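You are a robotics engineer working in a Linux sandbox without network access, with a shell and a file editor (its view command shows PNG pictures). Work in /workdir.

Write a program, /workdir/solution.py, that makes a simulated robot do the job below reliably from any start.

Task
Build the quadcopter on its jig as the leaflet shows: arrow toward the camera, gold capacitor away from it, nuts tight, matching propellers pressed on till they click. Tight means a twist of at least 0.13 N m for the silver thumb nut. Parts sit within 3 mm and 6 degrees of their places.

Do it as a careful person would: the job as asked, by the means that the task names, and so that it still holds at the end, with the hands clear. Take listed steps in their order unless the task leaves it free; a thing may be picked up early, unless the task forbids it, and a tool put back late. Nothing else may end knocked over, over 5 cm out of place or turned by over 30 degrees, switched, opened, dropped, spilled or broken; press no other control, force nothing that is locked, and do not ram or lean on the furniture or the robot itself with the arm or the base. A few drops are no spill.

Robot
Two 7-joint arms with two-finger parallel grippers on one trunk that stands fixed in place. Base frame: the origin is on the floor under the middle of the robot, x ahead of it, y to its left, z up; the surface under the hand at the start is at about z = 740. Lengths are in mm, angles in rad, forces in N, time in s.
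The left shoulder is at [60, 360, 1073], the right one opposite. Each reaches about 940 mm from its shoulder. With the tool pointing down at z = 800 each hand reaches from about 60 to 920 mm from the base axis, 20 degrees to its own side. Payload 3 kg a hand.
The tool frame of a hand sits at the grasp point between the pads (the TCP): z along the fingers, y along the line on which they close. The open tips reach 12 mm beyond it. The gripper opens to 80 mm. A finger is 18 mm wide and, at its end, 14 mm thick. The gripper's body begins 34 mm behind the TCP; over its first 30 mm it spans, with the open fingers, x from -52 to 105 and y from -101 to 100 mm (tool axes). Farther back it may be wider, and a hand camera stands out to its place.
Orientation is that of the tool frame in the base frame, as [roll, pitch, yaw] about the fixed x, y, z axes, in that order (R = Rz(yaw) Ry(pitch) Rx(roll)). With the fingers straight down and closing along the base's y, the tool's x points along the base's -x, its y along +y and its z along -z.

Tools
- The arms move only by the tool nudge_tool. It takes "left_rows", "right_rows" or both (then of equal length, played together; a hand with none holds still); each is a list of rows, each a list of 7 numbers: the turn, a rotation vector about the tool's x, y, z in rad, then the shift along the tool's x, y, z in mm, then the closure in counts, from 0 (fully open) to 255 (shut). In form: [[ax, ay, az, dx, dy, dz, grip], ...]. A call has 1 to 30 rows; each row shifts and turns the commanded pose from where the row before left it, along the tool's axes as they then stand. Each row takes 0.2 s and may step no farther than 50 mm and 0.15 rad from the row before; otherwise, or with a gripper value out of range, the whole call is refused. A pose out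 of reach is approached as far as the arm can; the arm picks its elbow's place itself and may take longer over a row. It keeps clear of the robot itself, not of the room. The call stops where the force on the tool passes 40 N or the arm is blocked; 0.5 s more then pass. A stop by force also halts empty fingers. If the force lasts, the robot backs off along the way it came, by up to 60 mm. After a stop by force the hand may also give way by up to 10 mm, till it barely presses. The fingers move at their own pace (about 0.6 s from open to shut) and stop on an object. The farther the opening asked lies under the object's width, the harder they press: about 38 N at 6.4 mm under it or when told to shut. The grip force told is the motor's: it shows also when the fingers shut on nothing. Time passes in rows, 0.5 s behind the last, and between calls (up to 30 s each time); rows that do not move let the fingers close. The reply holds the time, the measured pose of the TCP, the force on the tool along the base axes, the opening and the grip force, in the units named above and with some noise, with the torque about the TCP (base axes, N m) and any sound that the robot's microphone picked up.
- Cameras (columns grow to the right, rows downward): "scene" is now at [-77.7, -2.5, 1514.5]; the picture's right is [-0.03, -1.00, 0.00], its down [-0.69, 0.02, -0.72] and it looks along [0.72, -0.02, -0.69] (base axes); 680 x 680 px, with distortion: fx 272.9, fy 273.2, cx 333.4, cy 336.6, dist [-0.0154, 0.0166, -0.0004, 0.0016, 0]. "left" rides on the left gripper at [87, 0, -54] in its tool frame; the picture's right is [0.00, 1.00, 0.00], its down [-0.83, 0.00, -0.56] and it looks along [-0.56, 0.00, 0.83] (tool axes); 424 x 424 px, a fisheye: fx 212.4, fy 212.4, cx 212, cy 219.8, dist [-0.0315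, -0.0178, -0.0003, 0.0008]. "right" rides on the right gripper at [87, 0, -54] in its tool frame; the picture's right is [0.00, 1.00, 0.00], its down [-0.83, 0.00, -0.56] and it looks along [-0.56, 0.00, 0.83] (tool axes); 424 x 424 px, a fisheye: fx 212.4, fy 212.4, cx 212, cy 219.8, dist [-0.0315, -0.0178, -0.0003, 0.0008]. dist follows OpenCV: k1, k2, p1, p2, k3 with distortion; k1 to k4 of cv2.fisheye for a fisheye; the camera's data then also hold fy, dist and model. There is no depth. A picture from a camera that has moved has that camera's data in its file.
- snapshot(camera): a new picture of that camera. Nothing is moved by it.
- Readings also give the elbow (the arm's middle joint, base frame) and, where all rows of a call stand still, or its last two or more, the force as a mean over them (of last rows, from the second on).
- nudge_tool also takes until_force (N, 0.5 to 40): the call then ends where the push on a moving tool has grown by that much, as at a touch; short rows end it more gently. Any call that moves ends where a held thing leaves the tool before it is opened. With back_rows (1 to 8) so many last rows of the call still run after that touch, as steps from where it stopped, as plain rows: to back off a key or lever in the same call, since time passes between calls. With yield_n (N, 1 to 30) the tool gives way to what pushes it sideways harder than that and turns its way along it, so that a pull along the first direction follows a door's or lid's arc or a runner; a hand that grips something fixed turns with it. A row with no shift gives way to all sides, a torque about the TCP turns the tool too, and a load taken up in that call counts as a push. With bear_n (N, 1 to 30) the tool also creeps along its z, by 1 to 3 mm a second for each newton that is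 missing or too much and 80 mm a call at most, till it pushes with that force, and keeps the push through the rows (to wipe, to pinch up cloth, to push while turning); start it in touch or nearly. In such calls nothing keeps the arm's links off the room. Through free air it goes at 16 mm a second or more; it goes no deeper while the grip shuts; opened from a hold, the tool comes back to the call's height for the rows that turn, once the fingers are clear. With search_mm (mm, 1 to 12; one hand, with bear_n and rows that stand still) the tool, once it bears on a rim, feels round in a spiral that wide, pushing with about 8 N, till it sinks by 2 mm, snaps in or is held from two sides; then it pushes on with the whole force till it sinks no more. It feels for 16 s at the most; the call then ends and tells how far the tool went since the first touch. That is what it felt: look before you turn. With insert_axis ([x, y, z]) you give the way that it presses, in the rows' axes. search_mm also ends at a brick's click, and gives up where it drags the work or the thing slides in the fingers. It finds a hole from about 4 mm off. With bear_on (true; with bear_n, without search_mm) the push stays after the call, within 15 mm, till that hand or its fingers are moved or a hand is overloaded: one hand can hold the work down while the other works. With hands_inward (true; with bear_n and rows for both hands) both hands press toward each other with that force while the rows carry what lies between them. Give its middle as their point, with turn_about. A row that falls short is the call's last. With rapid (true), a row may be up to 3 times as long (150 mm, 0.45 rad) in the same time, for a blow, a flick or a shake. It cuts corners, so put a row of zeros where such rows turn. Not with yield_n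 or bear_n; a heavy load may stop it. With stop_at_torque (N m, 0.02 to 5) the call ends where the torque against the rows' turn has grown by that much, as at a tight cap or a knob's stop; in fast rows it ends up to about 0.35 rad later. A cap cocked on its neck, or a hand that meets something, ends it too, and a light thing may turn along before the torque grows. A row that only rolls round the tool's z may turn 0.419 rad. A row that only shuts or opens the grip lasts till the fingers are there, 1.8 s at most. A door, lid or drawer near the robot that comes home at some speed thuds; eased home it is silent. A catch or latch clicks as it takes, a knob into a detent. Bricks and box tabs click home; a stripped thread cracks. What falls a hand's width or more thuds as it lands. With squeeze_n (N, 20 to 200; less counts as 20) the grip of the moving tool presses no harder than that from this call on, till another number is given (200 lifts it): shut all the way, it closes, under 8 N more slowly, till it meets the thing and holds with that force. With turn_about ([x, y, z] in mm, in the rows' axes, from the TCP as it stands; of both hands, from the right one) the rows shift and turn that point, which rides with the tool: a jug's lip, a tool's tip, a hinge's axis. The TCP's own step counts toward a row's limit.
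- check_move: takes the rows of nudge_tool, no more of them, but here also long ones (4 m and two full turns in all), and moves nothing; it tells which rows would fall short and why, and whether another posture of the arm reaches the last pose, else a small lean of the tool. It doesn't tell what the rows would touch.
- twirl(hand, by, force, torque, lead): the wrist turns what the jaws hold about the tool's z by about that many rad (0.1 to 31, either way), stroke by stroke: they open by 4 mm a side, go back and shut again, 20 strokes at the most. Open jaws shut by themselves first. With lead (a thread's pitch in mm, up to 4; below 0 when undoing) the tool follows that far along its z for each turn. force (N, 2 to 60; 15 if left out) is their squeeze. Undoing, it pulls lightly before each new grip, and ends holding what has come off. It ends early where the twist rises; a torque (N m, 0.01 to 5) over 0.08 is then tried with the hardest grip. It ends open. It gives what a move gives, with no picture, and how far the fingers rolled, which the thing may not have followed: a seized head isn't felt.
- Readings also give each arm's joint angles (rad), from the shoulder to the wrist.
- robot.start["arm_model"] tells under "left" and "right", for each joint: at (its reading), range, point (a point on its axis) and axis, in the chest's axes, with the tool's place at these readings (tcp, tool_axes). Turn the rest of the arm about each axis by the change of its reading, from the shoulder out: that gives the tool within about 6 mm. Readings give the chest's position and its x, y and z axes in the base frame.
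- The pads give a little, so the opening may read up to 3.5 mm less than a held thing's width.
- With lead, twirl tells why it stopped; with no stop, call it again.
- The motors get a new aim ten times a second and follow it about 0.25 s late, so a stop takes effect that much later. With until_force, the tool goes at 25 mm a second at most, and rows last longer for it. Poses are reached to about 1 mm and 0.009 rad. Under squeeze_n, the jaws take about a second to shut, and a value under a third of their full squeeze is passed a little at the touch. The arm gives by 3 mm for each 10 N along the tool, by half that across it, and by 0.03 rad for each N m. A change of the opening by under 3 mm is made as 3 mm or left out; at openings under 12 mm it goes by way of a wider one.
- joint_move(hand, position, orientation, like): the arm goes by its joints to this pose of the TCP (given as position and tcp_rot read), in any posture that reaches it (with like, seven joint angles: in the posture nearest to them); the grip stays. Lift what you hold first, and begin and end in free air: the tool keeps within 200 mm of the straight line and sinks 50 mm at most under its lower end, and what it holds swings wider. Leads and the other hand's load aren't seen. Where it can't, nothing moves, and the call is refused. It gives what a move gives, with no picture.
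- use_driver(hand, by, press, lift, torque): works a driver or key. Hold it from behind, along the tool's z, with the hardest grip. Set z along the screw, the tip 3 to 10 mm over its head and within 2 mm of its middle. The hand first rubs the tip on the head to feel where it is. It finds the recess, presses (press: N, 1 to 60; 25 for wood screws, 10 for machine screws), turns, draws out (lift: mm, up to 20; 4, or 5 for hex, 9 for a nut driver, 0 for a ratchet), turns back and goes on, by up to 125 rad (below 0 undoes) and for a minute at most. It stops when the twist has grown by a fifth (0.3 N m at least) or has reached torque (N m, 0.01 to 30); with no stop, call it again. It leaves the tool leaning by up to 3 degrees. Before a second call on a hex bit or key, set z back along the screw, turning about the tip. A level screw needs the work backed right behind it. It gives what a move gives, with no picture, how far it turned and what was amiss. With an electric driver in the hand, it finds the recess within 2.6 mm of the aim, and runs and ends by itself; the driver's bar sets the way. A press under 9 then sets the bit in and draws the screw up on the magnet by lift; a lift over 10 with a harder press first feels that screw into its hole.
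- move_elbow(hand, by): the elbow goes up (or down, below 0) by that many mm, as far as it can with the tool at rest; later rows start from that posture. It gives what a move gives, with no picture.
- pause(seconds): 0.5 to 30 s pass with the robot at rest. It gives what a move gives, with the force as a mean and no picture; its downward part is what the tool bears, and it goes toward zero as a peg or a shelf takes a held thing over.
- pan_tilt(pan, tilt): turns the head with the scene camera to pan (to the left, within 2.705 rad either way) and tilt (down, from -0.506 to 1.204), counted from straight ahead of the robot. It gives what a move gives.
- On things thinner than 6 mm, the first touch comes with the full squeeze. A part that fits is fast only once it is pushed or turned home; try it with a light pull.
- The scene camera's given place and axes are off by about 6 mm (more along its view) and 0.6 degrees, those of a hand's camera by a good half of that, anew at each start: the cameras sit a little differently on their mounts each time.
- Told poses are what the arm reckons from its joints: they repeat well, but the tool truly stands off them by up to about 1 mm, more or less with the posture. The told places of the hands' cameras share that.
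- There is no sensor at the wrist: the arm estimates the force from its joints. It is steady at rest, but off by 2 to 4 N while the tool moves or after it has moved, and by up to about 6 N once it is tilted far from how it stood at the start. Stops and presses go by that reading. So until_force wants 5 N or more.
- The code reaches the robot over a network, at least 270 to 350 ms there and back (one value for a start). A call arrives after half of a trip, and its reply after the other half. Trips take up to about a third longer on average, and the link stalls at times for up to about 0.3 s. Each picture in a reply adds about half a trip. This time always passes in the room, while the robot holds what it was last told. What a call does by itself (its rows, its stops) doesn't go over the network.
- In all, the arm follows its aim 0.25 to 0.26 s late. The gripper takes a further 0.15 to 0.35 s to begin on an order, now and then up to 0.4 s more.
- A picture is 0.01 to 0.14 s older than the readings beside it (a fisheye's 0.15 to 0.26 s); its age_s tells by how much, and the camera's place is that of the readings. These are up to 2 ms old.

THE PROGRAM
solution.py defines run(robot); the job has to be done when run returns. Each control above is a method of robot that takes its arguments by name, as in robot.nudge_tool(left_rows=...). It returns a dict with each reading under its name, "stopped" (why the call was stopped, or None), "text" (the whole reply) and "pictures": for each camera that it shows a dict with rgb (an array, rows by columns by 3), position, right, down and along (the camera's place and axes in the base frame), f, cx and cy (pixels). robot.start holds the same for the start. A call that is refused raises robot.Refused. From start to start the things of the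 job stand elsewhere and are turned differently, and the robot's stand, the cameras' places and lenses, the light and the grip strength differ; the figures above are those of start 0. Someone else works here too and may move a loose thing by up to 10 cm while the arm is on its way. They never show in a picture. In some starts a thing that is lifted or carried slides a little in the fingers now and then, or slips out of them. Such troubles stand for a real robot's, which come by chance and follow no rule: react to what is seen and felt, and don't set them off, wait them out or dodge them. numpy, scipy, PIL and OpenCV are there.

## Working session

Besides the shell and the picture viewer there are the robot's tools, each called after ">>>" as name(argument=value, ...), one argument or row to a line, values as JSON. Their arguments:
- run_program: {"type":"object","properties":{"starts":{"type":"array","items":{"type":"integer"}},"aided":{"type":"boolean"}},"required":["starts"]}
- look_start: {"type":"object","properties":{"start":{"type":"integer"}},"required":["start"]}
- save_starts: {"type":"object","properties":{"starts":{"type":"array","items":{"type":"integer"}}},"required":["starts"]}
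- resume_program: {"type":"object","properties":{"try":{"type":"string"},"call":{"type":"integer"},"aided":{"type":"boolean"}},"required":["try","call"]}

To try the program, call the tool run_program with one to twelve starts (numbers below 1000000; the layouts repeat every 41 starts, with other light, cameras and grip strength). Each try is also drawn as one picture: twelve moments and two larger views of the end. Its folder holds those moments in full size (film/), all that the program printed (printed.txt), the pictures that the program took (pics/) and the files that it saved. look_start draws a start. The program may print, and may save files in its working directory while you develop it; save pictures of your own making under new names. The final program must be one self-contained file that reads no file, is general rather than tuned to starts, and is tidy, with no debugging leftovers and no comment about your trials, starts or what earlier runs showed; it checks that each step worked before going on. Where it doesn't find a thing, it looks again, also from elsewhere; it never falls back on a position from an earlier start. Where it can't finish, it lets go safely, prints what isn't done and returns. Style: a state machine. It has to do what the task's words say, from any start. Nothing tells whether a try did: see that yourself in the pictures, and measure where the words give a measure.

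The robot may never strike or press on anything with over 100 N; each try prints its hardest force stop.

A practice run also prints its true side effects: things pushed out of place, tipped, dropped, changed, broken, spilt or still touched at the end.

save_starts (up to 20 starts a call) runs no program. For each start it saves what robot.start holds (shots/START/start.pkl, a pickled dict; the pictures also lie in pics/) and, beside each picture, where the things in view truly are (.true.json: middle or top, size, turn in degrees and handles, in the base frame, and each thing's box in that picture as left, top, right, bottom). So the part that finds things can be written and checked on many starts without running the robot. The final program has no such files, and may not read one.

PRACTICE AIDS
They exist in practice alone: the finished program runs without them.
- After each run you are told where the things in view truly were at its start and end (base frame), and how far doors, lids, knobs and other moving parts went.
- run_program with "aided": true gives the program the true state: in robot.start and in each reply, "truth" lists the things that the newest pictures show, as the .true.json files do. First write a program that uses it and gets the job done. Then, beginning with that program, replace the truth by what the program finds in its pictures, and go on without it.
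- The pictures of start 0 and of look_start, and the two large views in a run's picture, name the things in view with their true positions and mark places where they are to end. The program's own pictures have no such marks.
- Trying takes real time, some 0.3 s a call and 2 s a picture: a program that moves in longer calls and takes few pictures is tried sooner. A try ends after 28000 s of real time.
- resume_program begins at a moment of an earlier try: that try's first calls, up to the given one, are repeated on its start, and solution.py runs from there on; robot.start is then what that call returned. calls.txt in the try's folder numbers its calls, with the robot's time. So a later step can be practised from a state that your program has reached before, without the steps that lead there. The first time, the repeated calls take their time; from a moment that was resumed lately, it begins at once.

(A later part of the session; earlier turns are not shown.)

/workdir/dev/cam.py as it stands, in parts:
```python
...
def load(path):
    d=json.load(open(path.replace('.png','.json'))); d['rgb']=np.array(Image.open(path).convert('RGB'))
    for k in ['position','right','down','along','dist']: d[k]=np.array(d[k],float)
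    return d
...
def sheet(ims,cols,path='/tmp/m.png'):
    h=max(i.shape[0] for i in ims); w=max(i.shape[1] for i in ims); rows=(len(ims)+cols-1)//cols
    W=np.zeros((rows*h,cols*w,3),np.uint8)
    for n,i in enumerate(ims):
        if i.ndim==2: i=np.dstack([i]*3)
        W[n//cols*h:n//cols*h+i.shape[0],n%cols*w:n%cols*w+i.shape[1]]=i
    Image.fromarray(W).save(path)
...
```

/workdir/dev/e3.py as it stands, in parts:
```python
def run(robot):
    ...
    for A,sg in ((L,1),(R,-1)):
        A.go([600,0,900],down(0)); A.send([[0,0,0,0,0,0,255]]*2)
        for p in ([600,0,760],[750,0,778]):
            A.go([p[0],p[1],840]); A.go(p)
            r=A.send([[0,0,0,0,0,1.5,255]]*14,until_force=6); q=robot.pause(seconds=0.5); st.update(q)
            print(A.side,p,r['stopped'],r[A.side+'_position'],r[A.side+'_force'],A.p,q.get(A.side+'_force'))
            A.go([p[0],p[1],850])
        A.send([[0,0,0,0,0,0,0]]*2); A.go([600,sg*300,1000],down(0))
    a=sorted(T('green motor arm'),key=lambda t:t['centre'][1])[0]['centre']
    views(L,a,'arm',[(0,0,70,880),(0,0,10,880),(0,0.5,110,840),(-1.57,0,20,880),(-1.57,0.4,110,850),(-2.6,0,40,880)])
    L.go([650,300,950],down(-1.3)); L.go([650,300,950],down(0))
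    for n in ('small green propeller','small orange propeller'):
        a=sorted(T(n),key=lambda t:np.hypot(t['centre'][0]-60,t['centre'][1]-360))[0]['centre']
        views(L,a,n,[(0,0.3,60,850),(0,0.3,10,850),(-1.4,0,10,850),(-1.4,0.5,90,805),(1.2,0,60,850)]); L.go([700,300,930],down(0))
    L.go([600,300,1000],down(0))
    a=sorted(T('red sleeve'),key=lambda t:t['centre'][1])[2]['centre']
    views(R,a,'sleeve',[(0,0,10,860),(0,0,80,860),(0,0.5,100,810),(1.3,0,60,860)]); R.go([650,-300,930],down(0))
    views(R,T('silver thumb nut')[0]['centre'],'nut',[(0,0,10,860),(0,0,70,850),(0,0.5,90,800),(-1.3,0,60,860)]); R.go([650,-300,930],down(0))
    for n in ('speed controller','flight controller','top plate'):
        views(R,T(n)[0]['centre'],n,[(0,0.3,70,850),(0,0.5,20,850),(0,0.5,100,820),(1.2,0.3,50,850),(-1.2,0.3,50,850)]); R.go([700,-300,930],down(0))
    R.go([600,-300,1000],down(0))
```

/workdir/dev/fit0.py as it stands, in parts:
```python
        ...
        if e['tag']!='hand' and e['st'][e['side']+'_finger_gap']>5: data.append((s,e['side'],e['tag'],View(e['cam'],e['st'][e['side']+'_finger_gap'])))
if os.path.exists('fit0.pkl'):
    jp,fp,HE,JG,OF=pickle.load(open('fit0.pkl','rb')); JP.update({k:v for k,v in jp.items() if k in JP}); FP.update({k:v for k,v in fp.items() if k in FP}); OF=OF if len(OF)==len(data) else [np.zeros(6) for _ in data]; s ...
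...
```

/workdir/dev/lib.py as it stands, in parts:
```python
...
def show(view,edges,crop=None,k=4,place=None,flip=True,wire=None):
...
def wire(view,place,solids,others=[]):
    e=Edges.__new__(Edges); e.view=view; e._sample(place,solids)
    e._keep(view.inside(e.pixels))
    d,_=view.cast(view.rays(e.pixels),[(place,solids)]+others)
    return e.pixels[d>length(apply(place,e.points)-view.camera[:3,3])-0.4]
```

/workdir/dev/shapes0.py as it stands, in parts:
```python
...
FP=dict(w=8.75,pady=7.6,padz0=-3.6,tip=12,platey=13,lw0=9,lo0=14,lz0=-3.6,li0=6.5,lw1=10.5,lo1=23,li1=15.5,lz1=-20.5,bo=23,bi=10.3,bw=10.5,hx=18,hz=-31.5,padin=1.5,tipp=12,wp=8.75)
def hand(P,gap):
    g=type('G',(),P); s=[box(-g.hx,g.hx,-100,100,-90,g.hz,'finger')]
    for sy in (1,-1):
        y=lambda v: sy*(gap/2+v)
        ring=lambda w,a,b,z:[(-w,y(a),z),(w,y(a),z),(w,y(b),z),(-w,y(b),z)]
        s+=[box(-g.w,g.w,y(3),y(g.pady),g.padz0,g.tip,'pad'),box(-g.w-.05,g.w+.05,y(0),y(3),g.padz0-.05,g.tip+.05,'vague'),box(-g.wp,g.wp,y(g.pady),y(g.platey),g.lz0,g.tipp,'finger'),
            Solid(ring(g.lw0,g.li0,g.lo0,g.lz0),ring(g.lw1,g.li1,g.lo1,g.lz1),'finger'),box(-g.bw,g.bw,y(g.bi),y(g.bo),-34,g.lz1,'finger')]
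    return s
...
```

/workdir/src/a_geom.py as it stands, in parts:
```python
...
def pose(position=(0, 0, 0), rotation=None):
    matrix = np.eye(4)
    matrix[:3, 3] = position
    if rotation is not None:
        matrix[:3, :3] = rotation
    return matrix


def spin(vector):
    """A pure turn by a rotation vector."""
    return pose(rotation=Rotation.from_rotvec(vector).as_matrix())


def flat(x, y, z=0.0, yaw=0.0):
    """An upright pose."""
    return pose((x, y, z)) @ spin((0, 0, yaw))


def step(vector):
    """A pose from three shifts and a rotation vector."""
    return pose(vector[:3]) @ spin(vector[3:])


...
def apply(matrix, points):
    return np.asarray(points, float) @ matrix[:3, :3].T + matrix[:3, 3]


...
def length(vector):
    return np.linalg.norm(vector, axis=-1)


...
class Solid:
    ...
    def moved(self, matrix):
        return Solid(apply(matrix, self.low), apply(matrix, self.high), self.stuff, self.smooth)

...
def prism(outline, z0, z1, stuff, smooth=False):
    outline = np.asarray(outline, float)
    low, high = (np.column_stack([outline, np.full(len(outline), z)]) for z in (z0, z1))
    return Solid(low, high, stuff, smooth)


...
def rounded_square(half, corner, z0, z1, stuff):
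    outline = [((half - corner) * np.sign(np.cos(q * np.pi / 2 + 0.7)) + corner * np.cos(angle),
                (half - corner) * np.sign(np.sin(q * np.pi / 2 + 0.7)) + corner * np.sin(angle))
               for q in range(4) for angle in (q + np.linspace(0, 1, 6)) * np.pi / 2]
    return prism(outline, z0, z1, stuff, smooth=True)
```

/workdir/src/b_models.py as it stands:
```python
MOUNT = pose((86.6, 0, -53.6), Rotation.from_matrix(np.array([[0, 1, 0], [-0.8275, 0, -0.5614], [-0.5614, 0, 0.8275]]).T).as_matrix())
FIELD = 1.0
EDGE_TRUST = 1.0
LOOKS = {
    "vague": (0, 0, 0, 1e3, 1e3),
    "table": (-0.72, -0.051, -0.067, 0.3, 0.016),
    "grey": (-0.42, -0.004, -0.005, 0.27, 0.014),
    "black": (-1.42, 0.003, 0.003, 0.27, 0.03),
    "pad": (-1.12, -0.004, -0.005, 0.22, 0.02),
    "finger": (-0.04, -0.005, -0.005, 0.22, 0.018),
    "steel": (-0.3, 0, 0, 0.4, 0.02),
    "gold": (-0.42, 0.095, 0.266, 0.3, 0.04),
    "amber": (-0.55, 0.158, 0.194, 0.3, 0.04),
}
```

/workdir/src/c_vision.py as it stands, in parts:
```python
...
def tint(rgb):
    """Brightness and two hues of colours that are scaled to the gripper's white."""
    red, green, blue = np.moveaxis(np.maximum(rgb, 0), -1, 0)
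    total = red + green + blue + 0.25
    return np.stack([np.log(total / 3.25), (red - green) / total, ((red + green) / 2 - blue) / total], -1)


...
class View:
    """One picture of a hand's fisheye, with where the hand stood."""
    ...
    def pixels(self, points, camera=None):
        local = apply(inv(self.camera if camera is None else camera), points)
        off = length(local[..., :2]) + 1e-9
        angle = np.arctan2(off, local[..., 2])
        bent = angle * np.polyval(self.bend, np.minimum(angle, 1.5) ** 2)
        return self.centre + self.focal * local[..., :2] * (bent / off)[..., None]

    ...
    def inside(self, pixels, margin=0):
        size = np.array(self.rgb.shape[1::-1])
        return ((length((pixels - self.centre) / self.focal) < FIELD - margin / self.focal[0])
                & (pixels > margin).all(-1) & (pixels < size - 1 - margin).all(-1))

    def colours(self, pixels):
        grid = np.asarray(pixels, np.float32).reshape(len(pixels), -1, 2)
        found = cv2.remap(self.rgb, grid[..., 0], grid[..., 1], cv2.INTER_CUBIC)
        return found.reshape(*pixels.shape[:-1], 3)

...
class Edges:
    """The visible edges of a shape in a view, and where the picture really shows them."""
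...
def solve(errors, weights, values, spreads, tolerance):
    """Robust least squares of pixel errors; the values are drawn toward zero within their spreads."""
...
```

View /tmp/m.png

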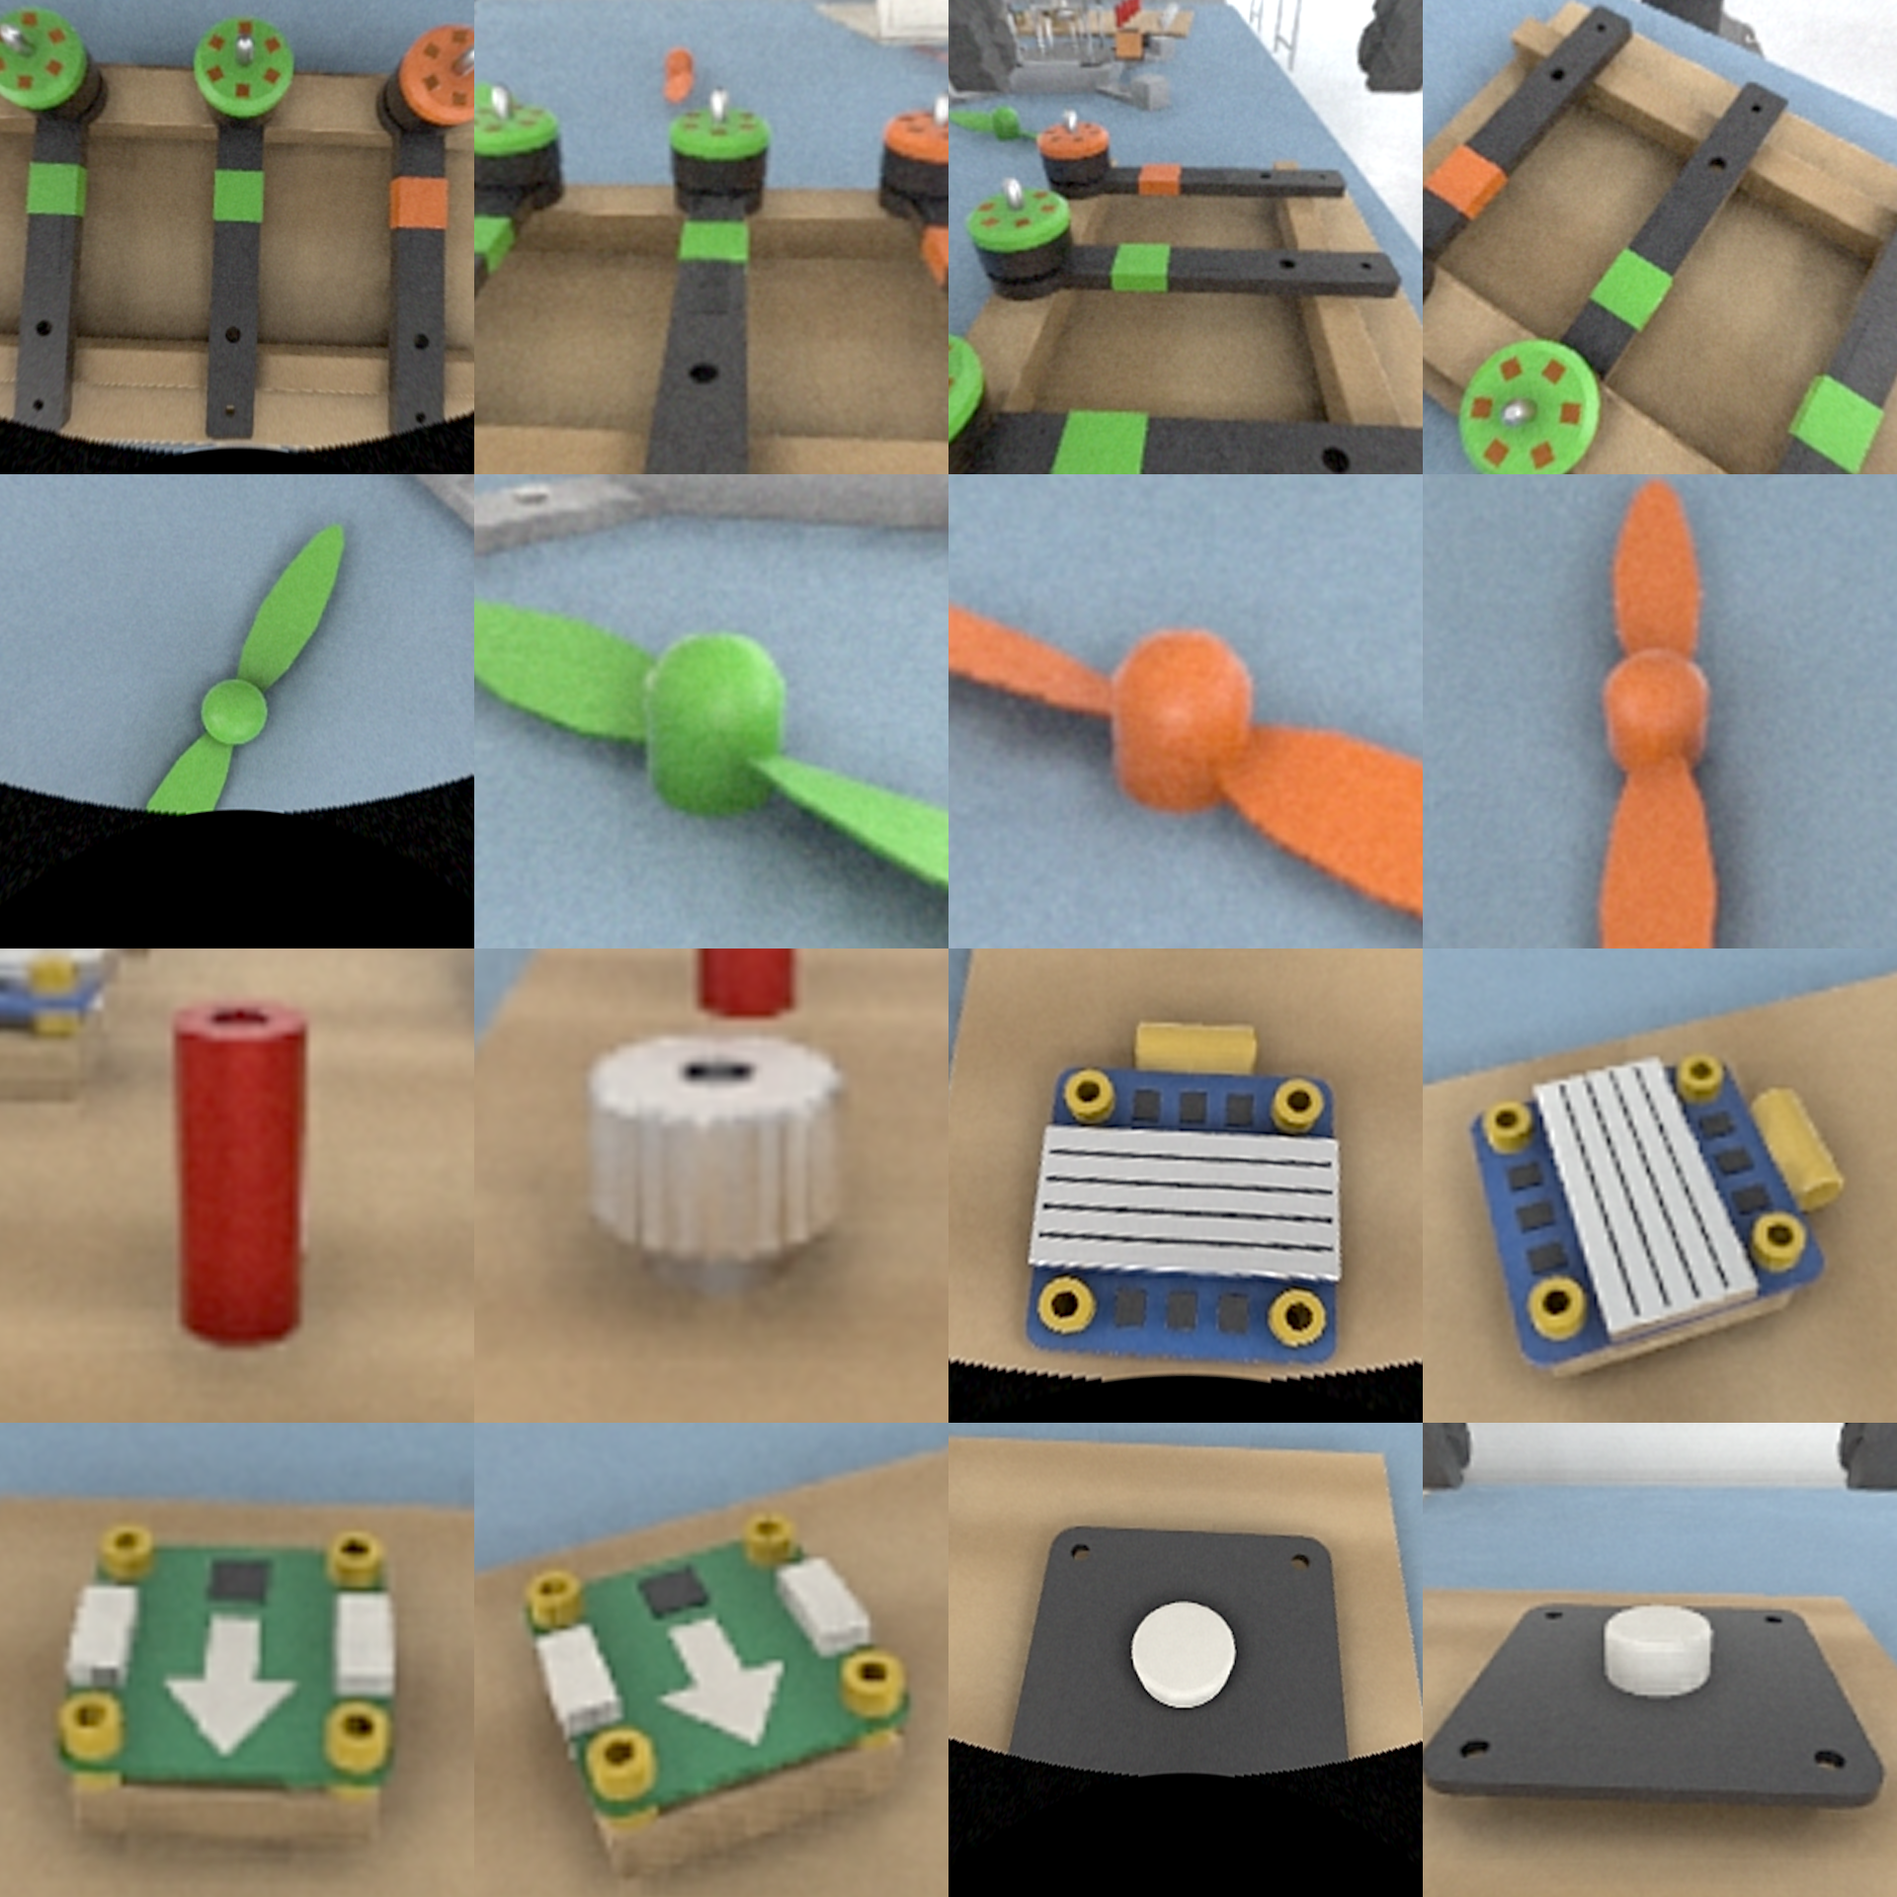

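```bash
cd /workdir/dev; export OMP_NUM_THREADS=1; python3 - <<'EOF'
s=open('../src/b_models.py').read()
s=s.replace('''    "amber"''','''    "green": (-0.6, -0.17, 0.19, 0.35, 0.05),
    "orange": (-0.55, 0.24, 0.2, 0.35, 0.05),
    "red": (-1.0, 0.36, 0.2, 0.35, 0.07),
    "blue": (-0.95, -0.07, -0.14, 0.3, 0.05),
    "board": (-0.9, -0.17, 0.03, 0.3, 0.05),
    "white": (-0.15, 0.0, 0.02, 0.3, 0.02),
    "silver": (-0.3, 0.01, 0.02, 0.35, 0.025),
    "wood": (-0.7, 0.07, 0.13, 0.35, 0.03),
    "hole": (-1.6, 0.05, 0.08, 0.4, 0.1),
    "amber"''')
open('../src/b_models.py','w').write(s)
EOF
cat > shapes1.py <<'EOF'
from shapes0 import *
def G(P): return type('G',(),P)
def arm(P,col='green'):
    g=G(P)
    return [prism([(g.x0,-g.w0),(-10,-g.w1),(-10,g.w1),(g.x0,g.w0)],0,g.t,'black'),box(g.a0,g.a1,-g.aw,g.aw,-.1,g.at,col),rod(0,0,g.mr,0,g.t,'black'),rod(0,0,g.sr,g.t,g.b0,'black'),
      rod(0,0,g.br,g.b0,g.b1,col),rod(0,0,g.br,g.b1,g.b2,col,g.br2),rod(0,0,g.shr,g.b2,g.sh,'steel',sides=12),rod(0,0,10.5,g.b2,g.b2+.05,'vague',sides=12),
      rod(g.h1,0,g.r1,g.t,g.t+.02,'hole',sides=16),rod(g.h2,0,g.r2,g.t,g.t+.02,'hole',sides=16)]
def prop(P,col='green'):
    g=G(P); s=[rod(0,0,g.r,0,g.z1,col),rod(0,0,g.r,g.z1,17,col,g.r2),rod(0,0,g.r2,17,19,col,g.r3),rod(0,0,g.r3,19,g.z3,col,2)]
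    xs=[7,14,23,34,45,55,g.L]; ws=[g.w0,g.w1,g.w2,g.w3,g.w4,g.w5,g.w6]
    o=list(zip(xs,ws))+[(x,-w) for x,w in zip(xs,ws)][::-1]
    b=prism(o,-.4,.4,col,True)
    return s+[b.moved(flat(0,0,g.bz,a)@spin((g.pitch*(1 if col=='green' else -1)/10,0,0))) for a in (0,np.pi)]
def sleeve(P,col=0):
    g=G(P); return [rod(0,0,g.r,0,g.h,'red'),rod(0,0,g.hr,g.h,g.h+.02,'hole',sides=16)]
def nut(P,col=0):
    g=G(P); return [rod(0,0,g.cr,0,g.z0,'vague'),rod(0,0,g.r,g.z0,g.h-.1,'vague'),rod(0,0,g.r,g.h-.1,g.h,'silver'),rod(0,0,g.hr,g.h,g.h+.02,'hole',sides=16)]
def grom(g): return [s for x in (-g.p,g.p) for y in (-g.p,g.p) for s in (rod(x,y,g.gr,0,g.gh,'gold',sides=16),rod(x,y,g.hr,g.gh,g.gh+.02,'hole',sides=12))]
def esc(P,col=0):
    g=G(P); return [rounded_square(g.w,g.c,g.z0,g.z1,'blue'),box(-g.sx,g.sx,-g.sy,g.sy,g.z1,g.sz,'white'),rod(0,0,g.cr,-g.cl,g.cl,'gold',sides=16).moved(pose((g.cx,0,g.cz))@spin((np.pi/2,0,0)))]+grom(g)
def fc(P,col=0):
    g=G(P); return [rounded_square(g.w,g.c,g.z0,g.z1,'board'),box(-g.sx,g.sx,g.s0,g.s1,g.z1,g.sz,'white'),box(-g.sx,g.sx,-g.s1,-g.s0,g.z1,g.sz,'white'),
        box(g.a1,g.a0,-g.aw,g.aw,g.z1,g.z1+.2,'white'),prism([(g.a1,-g.hw),(g.a1,g.hw),(g.a2,0)],g.z1,g.z1+.2,'white'),box(g.k0,g.k1,-g.kw,g.kw,g.z1,g.z1+.8,'black')]+grom(g)
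def plate(P,col=0):
    g=G(P); return [rounded_square(g.w,g.c,0,g.t,'black'),rod(0,0,g.r,g.t,g.z1,'white'),rod(0,0,g.r,g.z1,g.h,'white',g.r-1)]+[rod(x,y,g.hr,g.t,g.t+.02,'vague',sides=16) for x in (-g.p,g.p) for y in (-g.p,g.p)]
PARTS={'arm':(arm,dict(x0=-112,w0=7,w1=7,t=6,a0=-44,a1=-28,aw=7.3,at=6.2,mr=14,sr=13.5,b0=18,br=14,b1=22,b2=23.5,br2=12.5,shr=2.3,sh=32,h1=-79,h2=-103,r1=2.5,r2=1.8)),
'prop':(prop,dict(r=8.5,z1=13,r2=7.3,r3=4.5,z3=20,L=63,w0=3,w1=6,w2=7.8,w3=8,w4=7,w5=4.6,w6=1.2,bz=8,pitch=4)),
'sleeve':(sleeve,dict(r=6,h=30,hr=2.6)),'nut':(nut,dict(cr=5.5,z0=5,r=9.3,h=15,hr=2.5)),
'esc':(esc,dict(w=21,c=3,z0=3.5,z1=5,sx=10,sy=21,sz=9,cr=4,cl=9,cx=25,cz=5,p=15.25,gr=3.3,gh=9,hr=1.8)),
'fc':(fc,dict(w=19.5,c=3,z0=3.5,z1=5,sx=7.5,s0=13.5,s1=19.5,sz=9,a0=6,a1=-5,a2=-16,aw=3,hw=8,k0=8,k1=16,kw=4,p=15.25,gr=3.3,gh=9,hr=1.8)),
'plate':(plate,dict(w=41,c=7,t=3,r=11,z1=14,h=15,p=32,hr=2.6))}
EOF
cat > fit1.py <<'EOF'
from shapes1 import *
JP_,FP_,HE,_,_=pickle.load(open('fit0.pkl','rb')); FP.update(FP_)
def cor(s): return np.vstack([x.corners for x in s])
def pts(e,C): return C[e.starts]+e.shares[:,None]*(C[e.ends]-C[e.starts])
NAMES={'arm':('motor arm',['arm']),'prop':('propeller',['small green propeller','small orange propeller']),'sleeve':('sleeve',['sleeve']),'nut':('nut',['nut']),'esc':('speed',['speed controller']),'fc':('flight',['flight controller']),'plate':('top plate',['top plate'])}
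def tpose(kind,t):
    yaw=np.radians(t['yaw'])+(np.pi/2 if kind in('esc','fc','plate') else 0)
    return flat(*t['centre'][:2],t['foot_top_z'][0],yaw)@pose(({'arm':49,'esc':-4}.get(kind,0),0,0))
tn={}; ims=[]
for kind in sys.argv[1:]:
    fn,P=PARTS[kind]; P0=dict(P); ks=list(P); obj=[]
    for s in (1,5,8):
        log=[e for e in pickle.load(open(f'../runs/007_start{s}/log.pkl','rb')) if e['tag'] in NAMES[kind][1]]
        for t in log[0]['truth']:
            if NAMES[kind][0] not in t['name']: continue
            vs=[]
            for e in log:
                v=View(e['cam'],80); v.camera=v.camera@step(HE[s,e['side']])
                if length(v.camera[:3,3]-t['centre'])<170 and v.inside(v.pixels(np.array(t['centre'])),10): vs.append(v)
            if len(vs)>=3: obj.append([tpose(kind,t),np.zeros(4),vs,t['name'].replace('small ','').split()[0]])
    H=hand(FP,80); op=lambda o,x: o[0]@flat(*x)
    for reach in (6,5,4,3,2.5,2,2):
        n=len(ks)+4*len(obj); N=np.zeros((n,n)); b=np.zeros(n); st=[]; keep=[]
        for i,o in enumerate(obj):
            S=fn(P,o[3]); C=cor(S); dC=[(cor(fn({**P,k:P[k]+.01},o[3]))-C)/.01 for k in ks]
            for v in o[2]:
                e=Edges(v,op(o,o[1]),S,[(v.tool,H)],reach)
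                if len(e.points)<5: continue
                keep.append((e,op(o,o[1]),S))
                f=lambda C=C,x=o[1]:((v.pixels(apply(op(o,x),pts(e,C)))-e.pixels)*e.normals).sum(1)
                r=f(); A=np.array([(f(C=C+.01*d)-r)/.01*(reach<6) for d in dC]+[(f(x=o[1]+d)-r)/1e-5 for d in np.eye(4)*1e-5]).T
                I=np.r_[:len(ks),len(ks)+4*i:len(ks)+4*i+4]; w=e.weights/(1+(r/max(reach/2.5,.7))**2)**2
                N[np.ix_(I,I)]+=A.T@(w[:,None]*A); b[I]+=A.T@(w*r); st.append((len(r),e.expected,np.median(abs(r))))
        x=np.concatenate([[P[k]-P0[k] for k in ks],*[o[1] for o in obj]]); sg=np.concatenate([np.ones(len(ks))*1.0,*[[3,3,3,.05]]*len(obj)])
        d=-np.linalg.solve(N+np.diag(1/sg**2),b+x/sg**2)
        for m,k in enumerate(ks): P[k]+=d[m]
        for i,o in enumerate(obj): o[1]=o[1]+d[len(ks)+4*i:len(ks)+4*i+4]
    print(kind,np.mean(st,0),{k:round(float(v),2) for k,v in P.items()}); X=np.array([o[1] for o in obj]); print('   pose',len(obj),X.mean(0),X.std(0))
    keep.sort(key=lambda k:-len(k[0].points))
    for e,T,S in (keep[0],keep[len(keep)//3]):
        im=show(e.view,[e],None,5,[T],wire=wire(e.view,T,S)); f=480/max(im.shape); ims.append(cv2.resize(im,None,fx=f,fy=f,interpolation=cv2.INTER_AREA))
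    for e,T,S in keep:
        for sd,sg in ((0,-2),(1,2)):
            t=tint(e.view.colours((e.pixels+sg*e.normals)[:,None])[:,0])
            for m in set(e.sides[:,sd]): tn.setdefault((kind if m==UNKNOWN else '',m),[]).append(t[e.sides[:,sd]==m])
sheet(ims,4)
for (k,m),t in tn.items():
    t=np.vstack(t).astype(float); print((STUFFS+['bg'])[m],k,len(t),np.median(t,0).round(3).tolist(),t.std(0).round(3).tolist())
EOF
python3 fit1.py arm prop sleeve nut esc fc plate
```

```text
arm [277.76 311.73   0.29] {'x0': -111.76, 'w0': 7.49, 'w1': 7.48, 't': 5.94, 'a0': -43.05, 'a1': -26.79, 'aw': 7.67, 'at': 6.88, 'mr': 13.26, 'sr': 13.49, 'b0': 18.84, 'br': 14.06, 'b1': 21.87, 'b2': 23.82, 'br2': 12.1, 'shr': 1.94, 'sh': 31.79, 'h1': -79.57, 'h2': -103.33, 'r1': 2.43, 'r2': 1.46}
   pose 9 [ 0.14 -0.1   0.23 -0.  ] [0.32 0.37 0.5  0.  ]
prop [251.84 253.11   0.36] {'r': 8.58, 'z1': 14.06, 'r2': 6.71, 'r3': 4.05, 'z3': 19.94, 'L': 62.71, 'w0': 3.85, 'w1': 6.42, 'w2': 8.22, 'w3': 8.86, 'w4': 7.45, 'w5': 5.3, 'w6': 1.73, 'bz': 6.19, 'pitch': -3.29}
   pose 7 [ 0.37  0.07  0.21 -0.  ] [0.47 0.37 0.5  0.01]
sleeve [80.36 83.06  0.27] {'r': 5.77, 'h': 30.11, 'hr': 2.53}
   pose 9 [-0.13  0.1   0.31  0.  ] [0.41 0.48 0.41 0.01]
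nut [124.33 124.33   0.32] {'cr': 5.5, 'z0': 5.02, 'r': 9.14, 'h': 15.09, 'hr': 2.59}
   pose 3 [ 0.2   0.14  0.33 -0.01] [0.49 0.18 0.38 0.01]
esc [319.8  341.     0.31] {'w': 20.91, 'c': 3.39, 'z0': 4.08, 'z1': 5.91, 'sx': 9.94, 'sy': 20.95, 'sz': 8.87, 'cr': 3.86, 'cl': 8.84, 'cx': 25.18, 'cz': 5.34, 'p': 15.21, 'gr': 3.47, 'gh': 9.76, 'hr': 1.64}
   pose 3 [0.06 0.08 0.37 0.  ] [0.35 0.67 0.55 0.  ]
fc [310.2  319.6    0.28] {'w': 19.4, 'c': 3.54, 'z0': 3.67, 'z1': 5.61, 'sx': 7.07, 's0': 12.87, 's1': 19.56, 'sz': 8.89, 'a0': 5.28, 'a1': -5.68, 'a2': -17.2, 'aw': 3.17, 'hw': 8.43, 'k0': 8.05, 'k1': 15.93, 'kw': 3.93, 'p': 15.21, 'gr': 3.44, 'gh': 9.52, 'hr': 1.61}
   pose 3 [-0.12  0.45  0.7   0.  ] [0.51 0.47 0.5  0.  ]
plate [377.07 378.47   0.33] {'w': 40.62, 'c': 7.7, 't': 3.51, 'r': 12.06, 'z1': 13.85, 'h': 15.12, 'p': 32.0, 'hr': 2.6}
   pose 3 [0.16 0.5  0.43 0.  ] [0.36 0.59 0.47 0.  ]
green  10045 [-0.595, -0.207, 0.168] [0.178, 0.029, 0.027]
bg arm 10721 [-0.805, 0.058, 0.112] [0.313, 0.052, 0.075]
black  15507 [-1.287, 0.007, 0.013] [0.22, 0.023, 0.029]
steel  124 [0.123, -0.003, -0.001] [0.151, 0.008, 0.007]
hole  4495 [-2.07, 0.102, 0.104] [0.445, 0.078, 0.12]
orange  9090 [-0.469, 0.261, 0.235] [0.155, 0.026, 0.031]
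bg prop 14103 [-0.775, -0.034, -0.043] [0.27, 0.047, 0.03]
bg sleeve 2180 [-0.659, 0.076, 0.121] [0.177, 0.033, 0.048]
red  2893 [-1.177, 0.446, 0.252] [0.231, 0.081, 0.044]
bg nut 1156 [-0.72, 0.067, 0.115] [0.176, 0.008, 0.008]
silver  1492 [-0.214, 0.004, 0.01] [0.13, 0.006, 0.006]
bg esc 2066 [-0.639, 0.066, 0.114] [0.195, 0.01, 0.022]
blue  2697 [-1.022, -0.059, -0.177] [0.263, 0.027, 0.062]
gold  4190 [-0.422, 0.076, 0.253] [0.175, 0.01, 0.035]
white  5171 [0.014, 0.004, 0.021] [0.174, 0.006, 0.011]
bg fc 1505 [-0.591, 0.063, 0.124] [0.243, 0.031, 0.045]
board  3193 [-0.908, -0.179, 0.043] [0.143, 0.045, 0.032]
bg plate 3780 [-0.623, 0.063, 0.113] [0.263, 0.008, 0.01]
```

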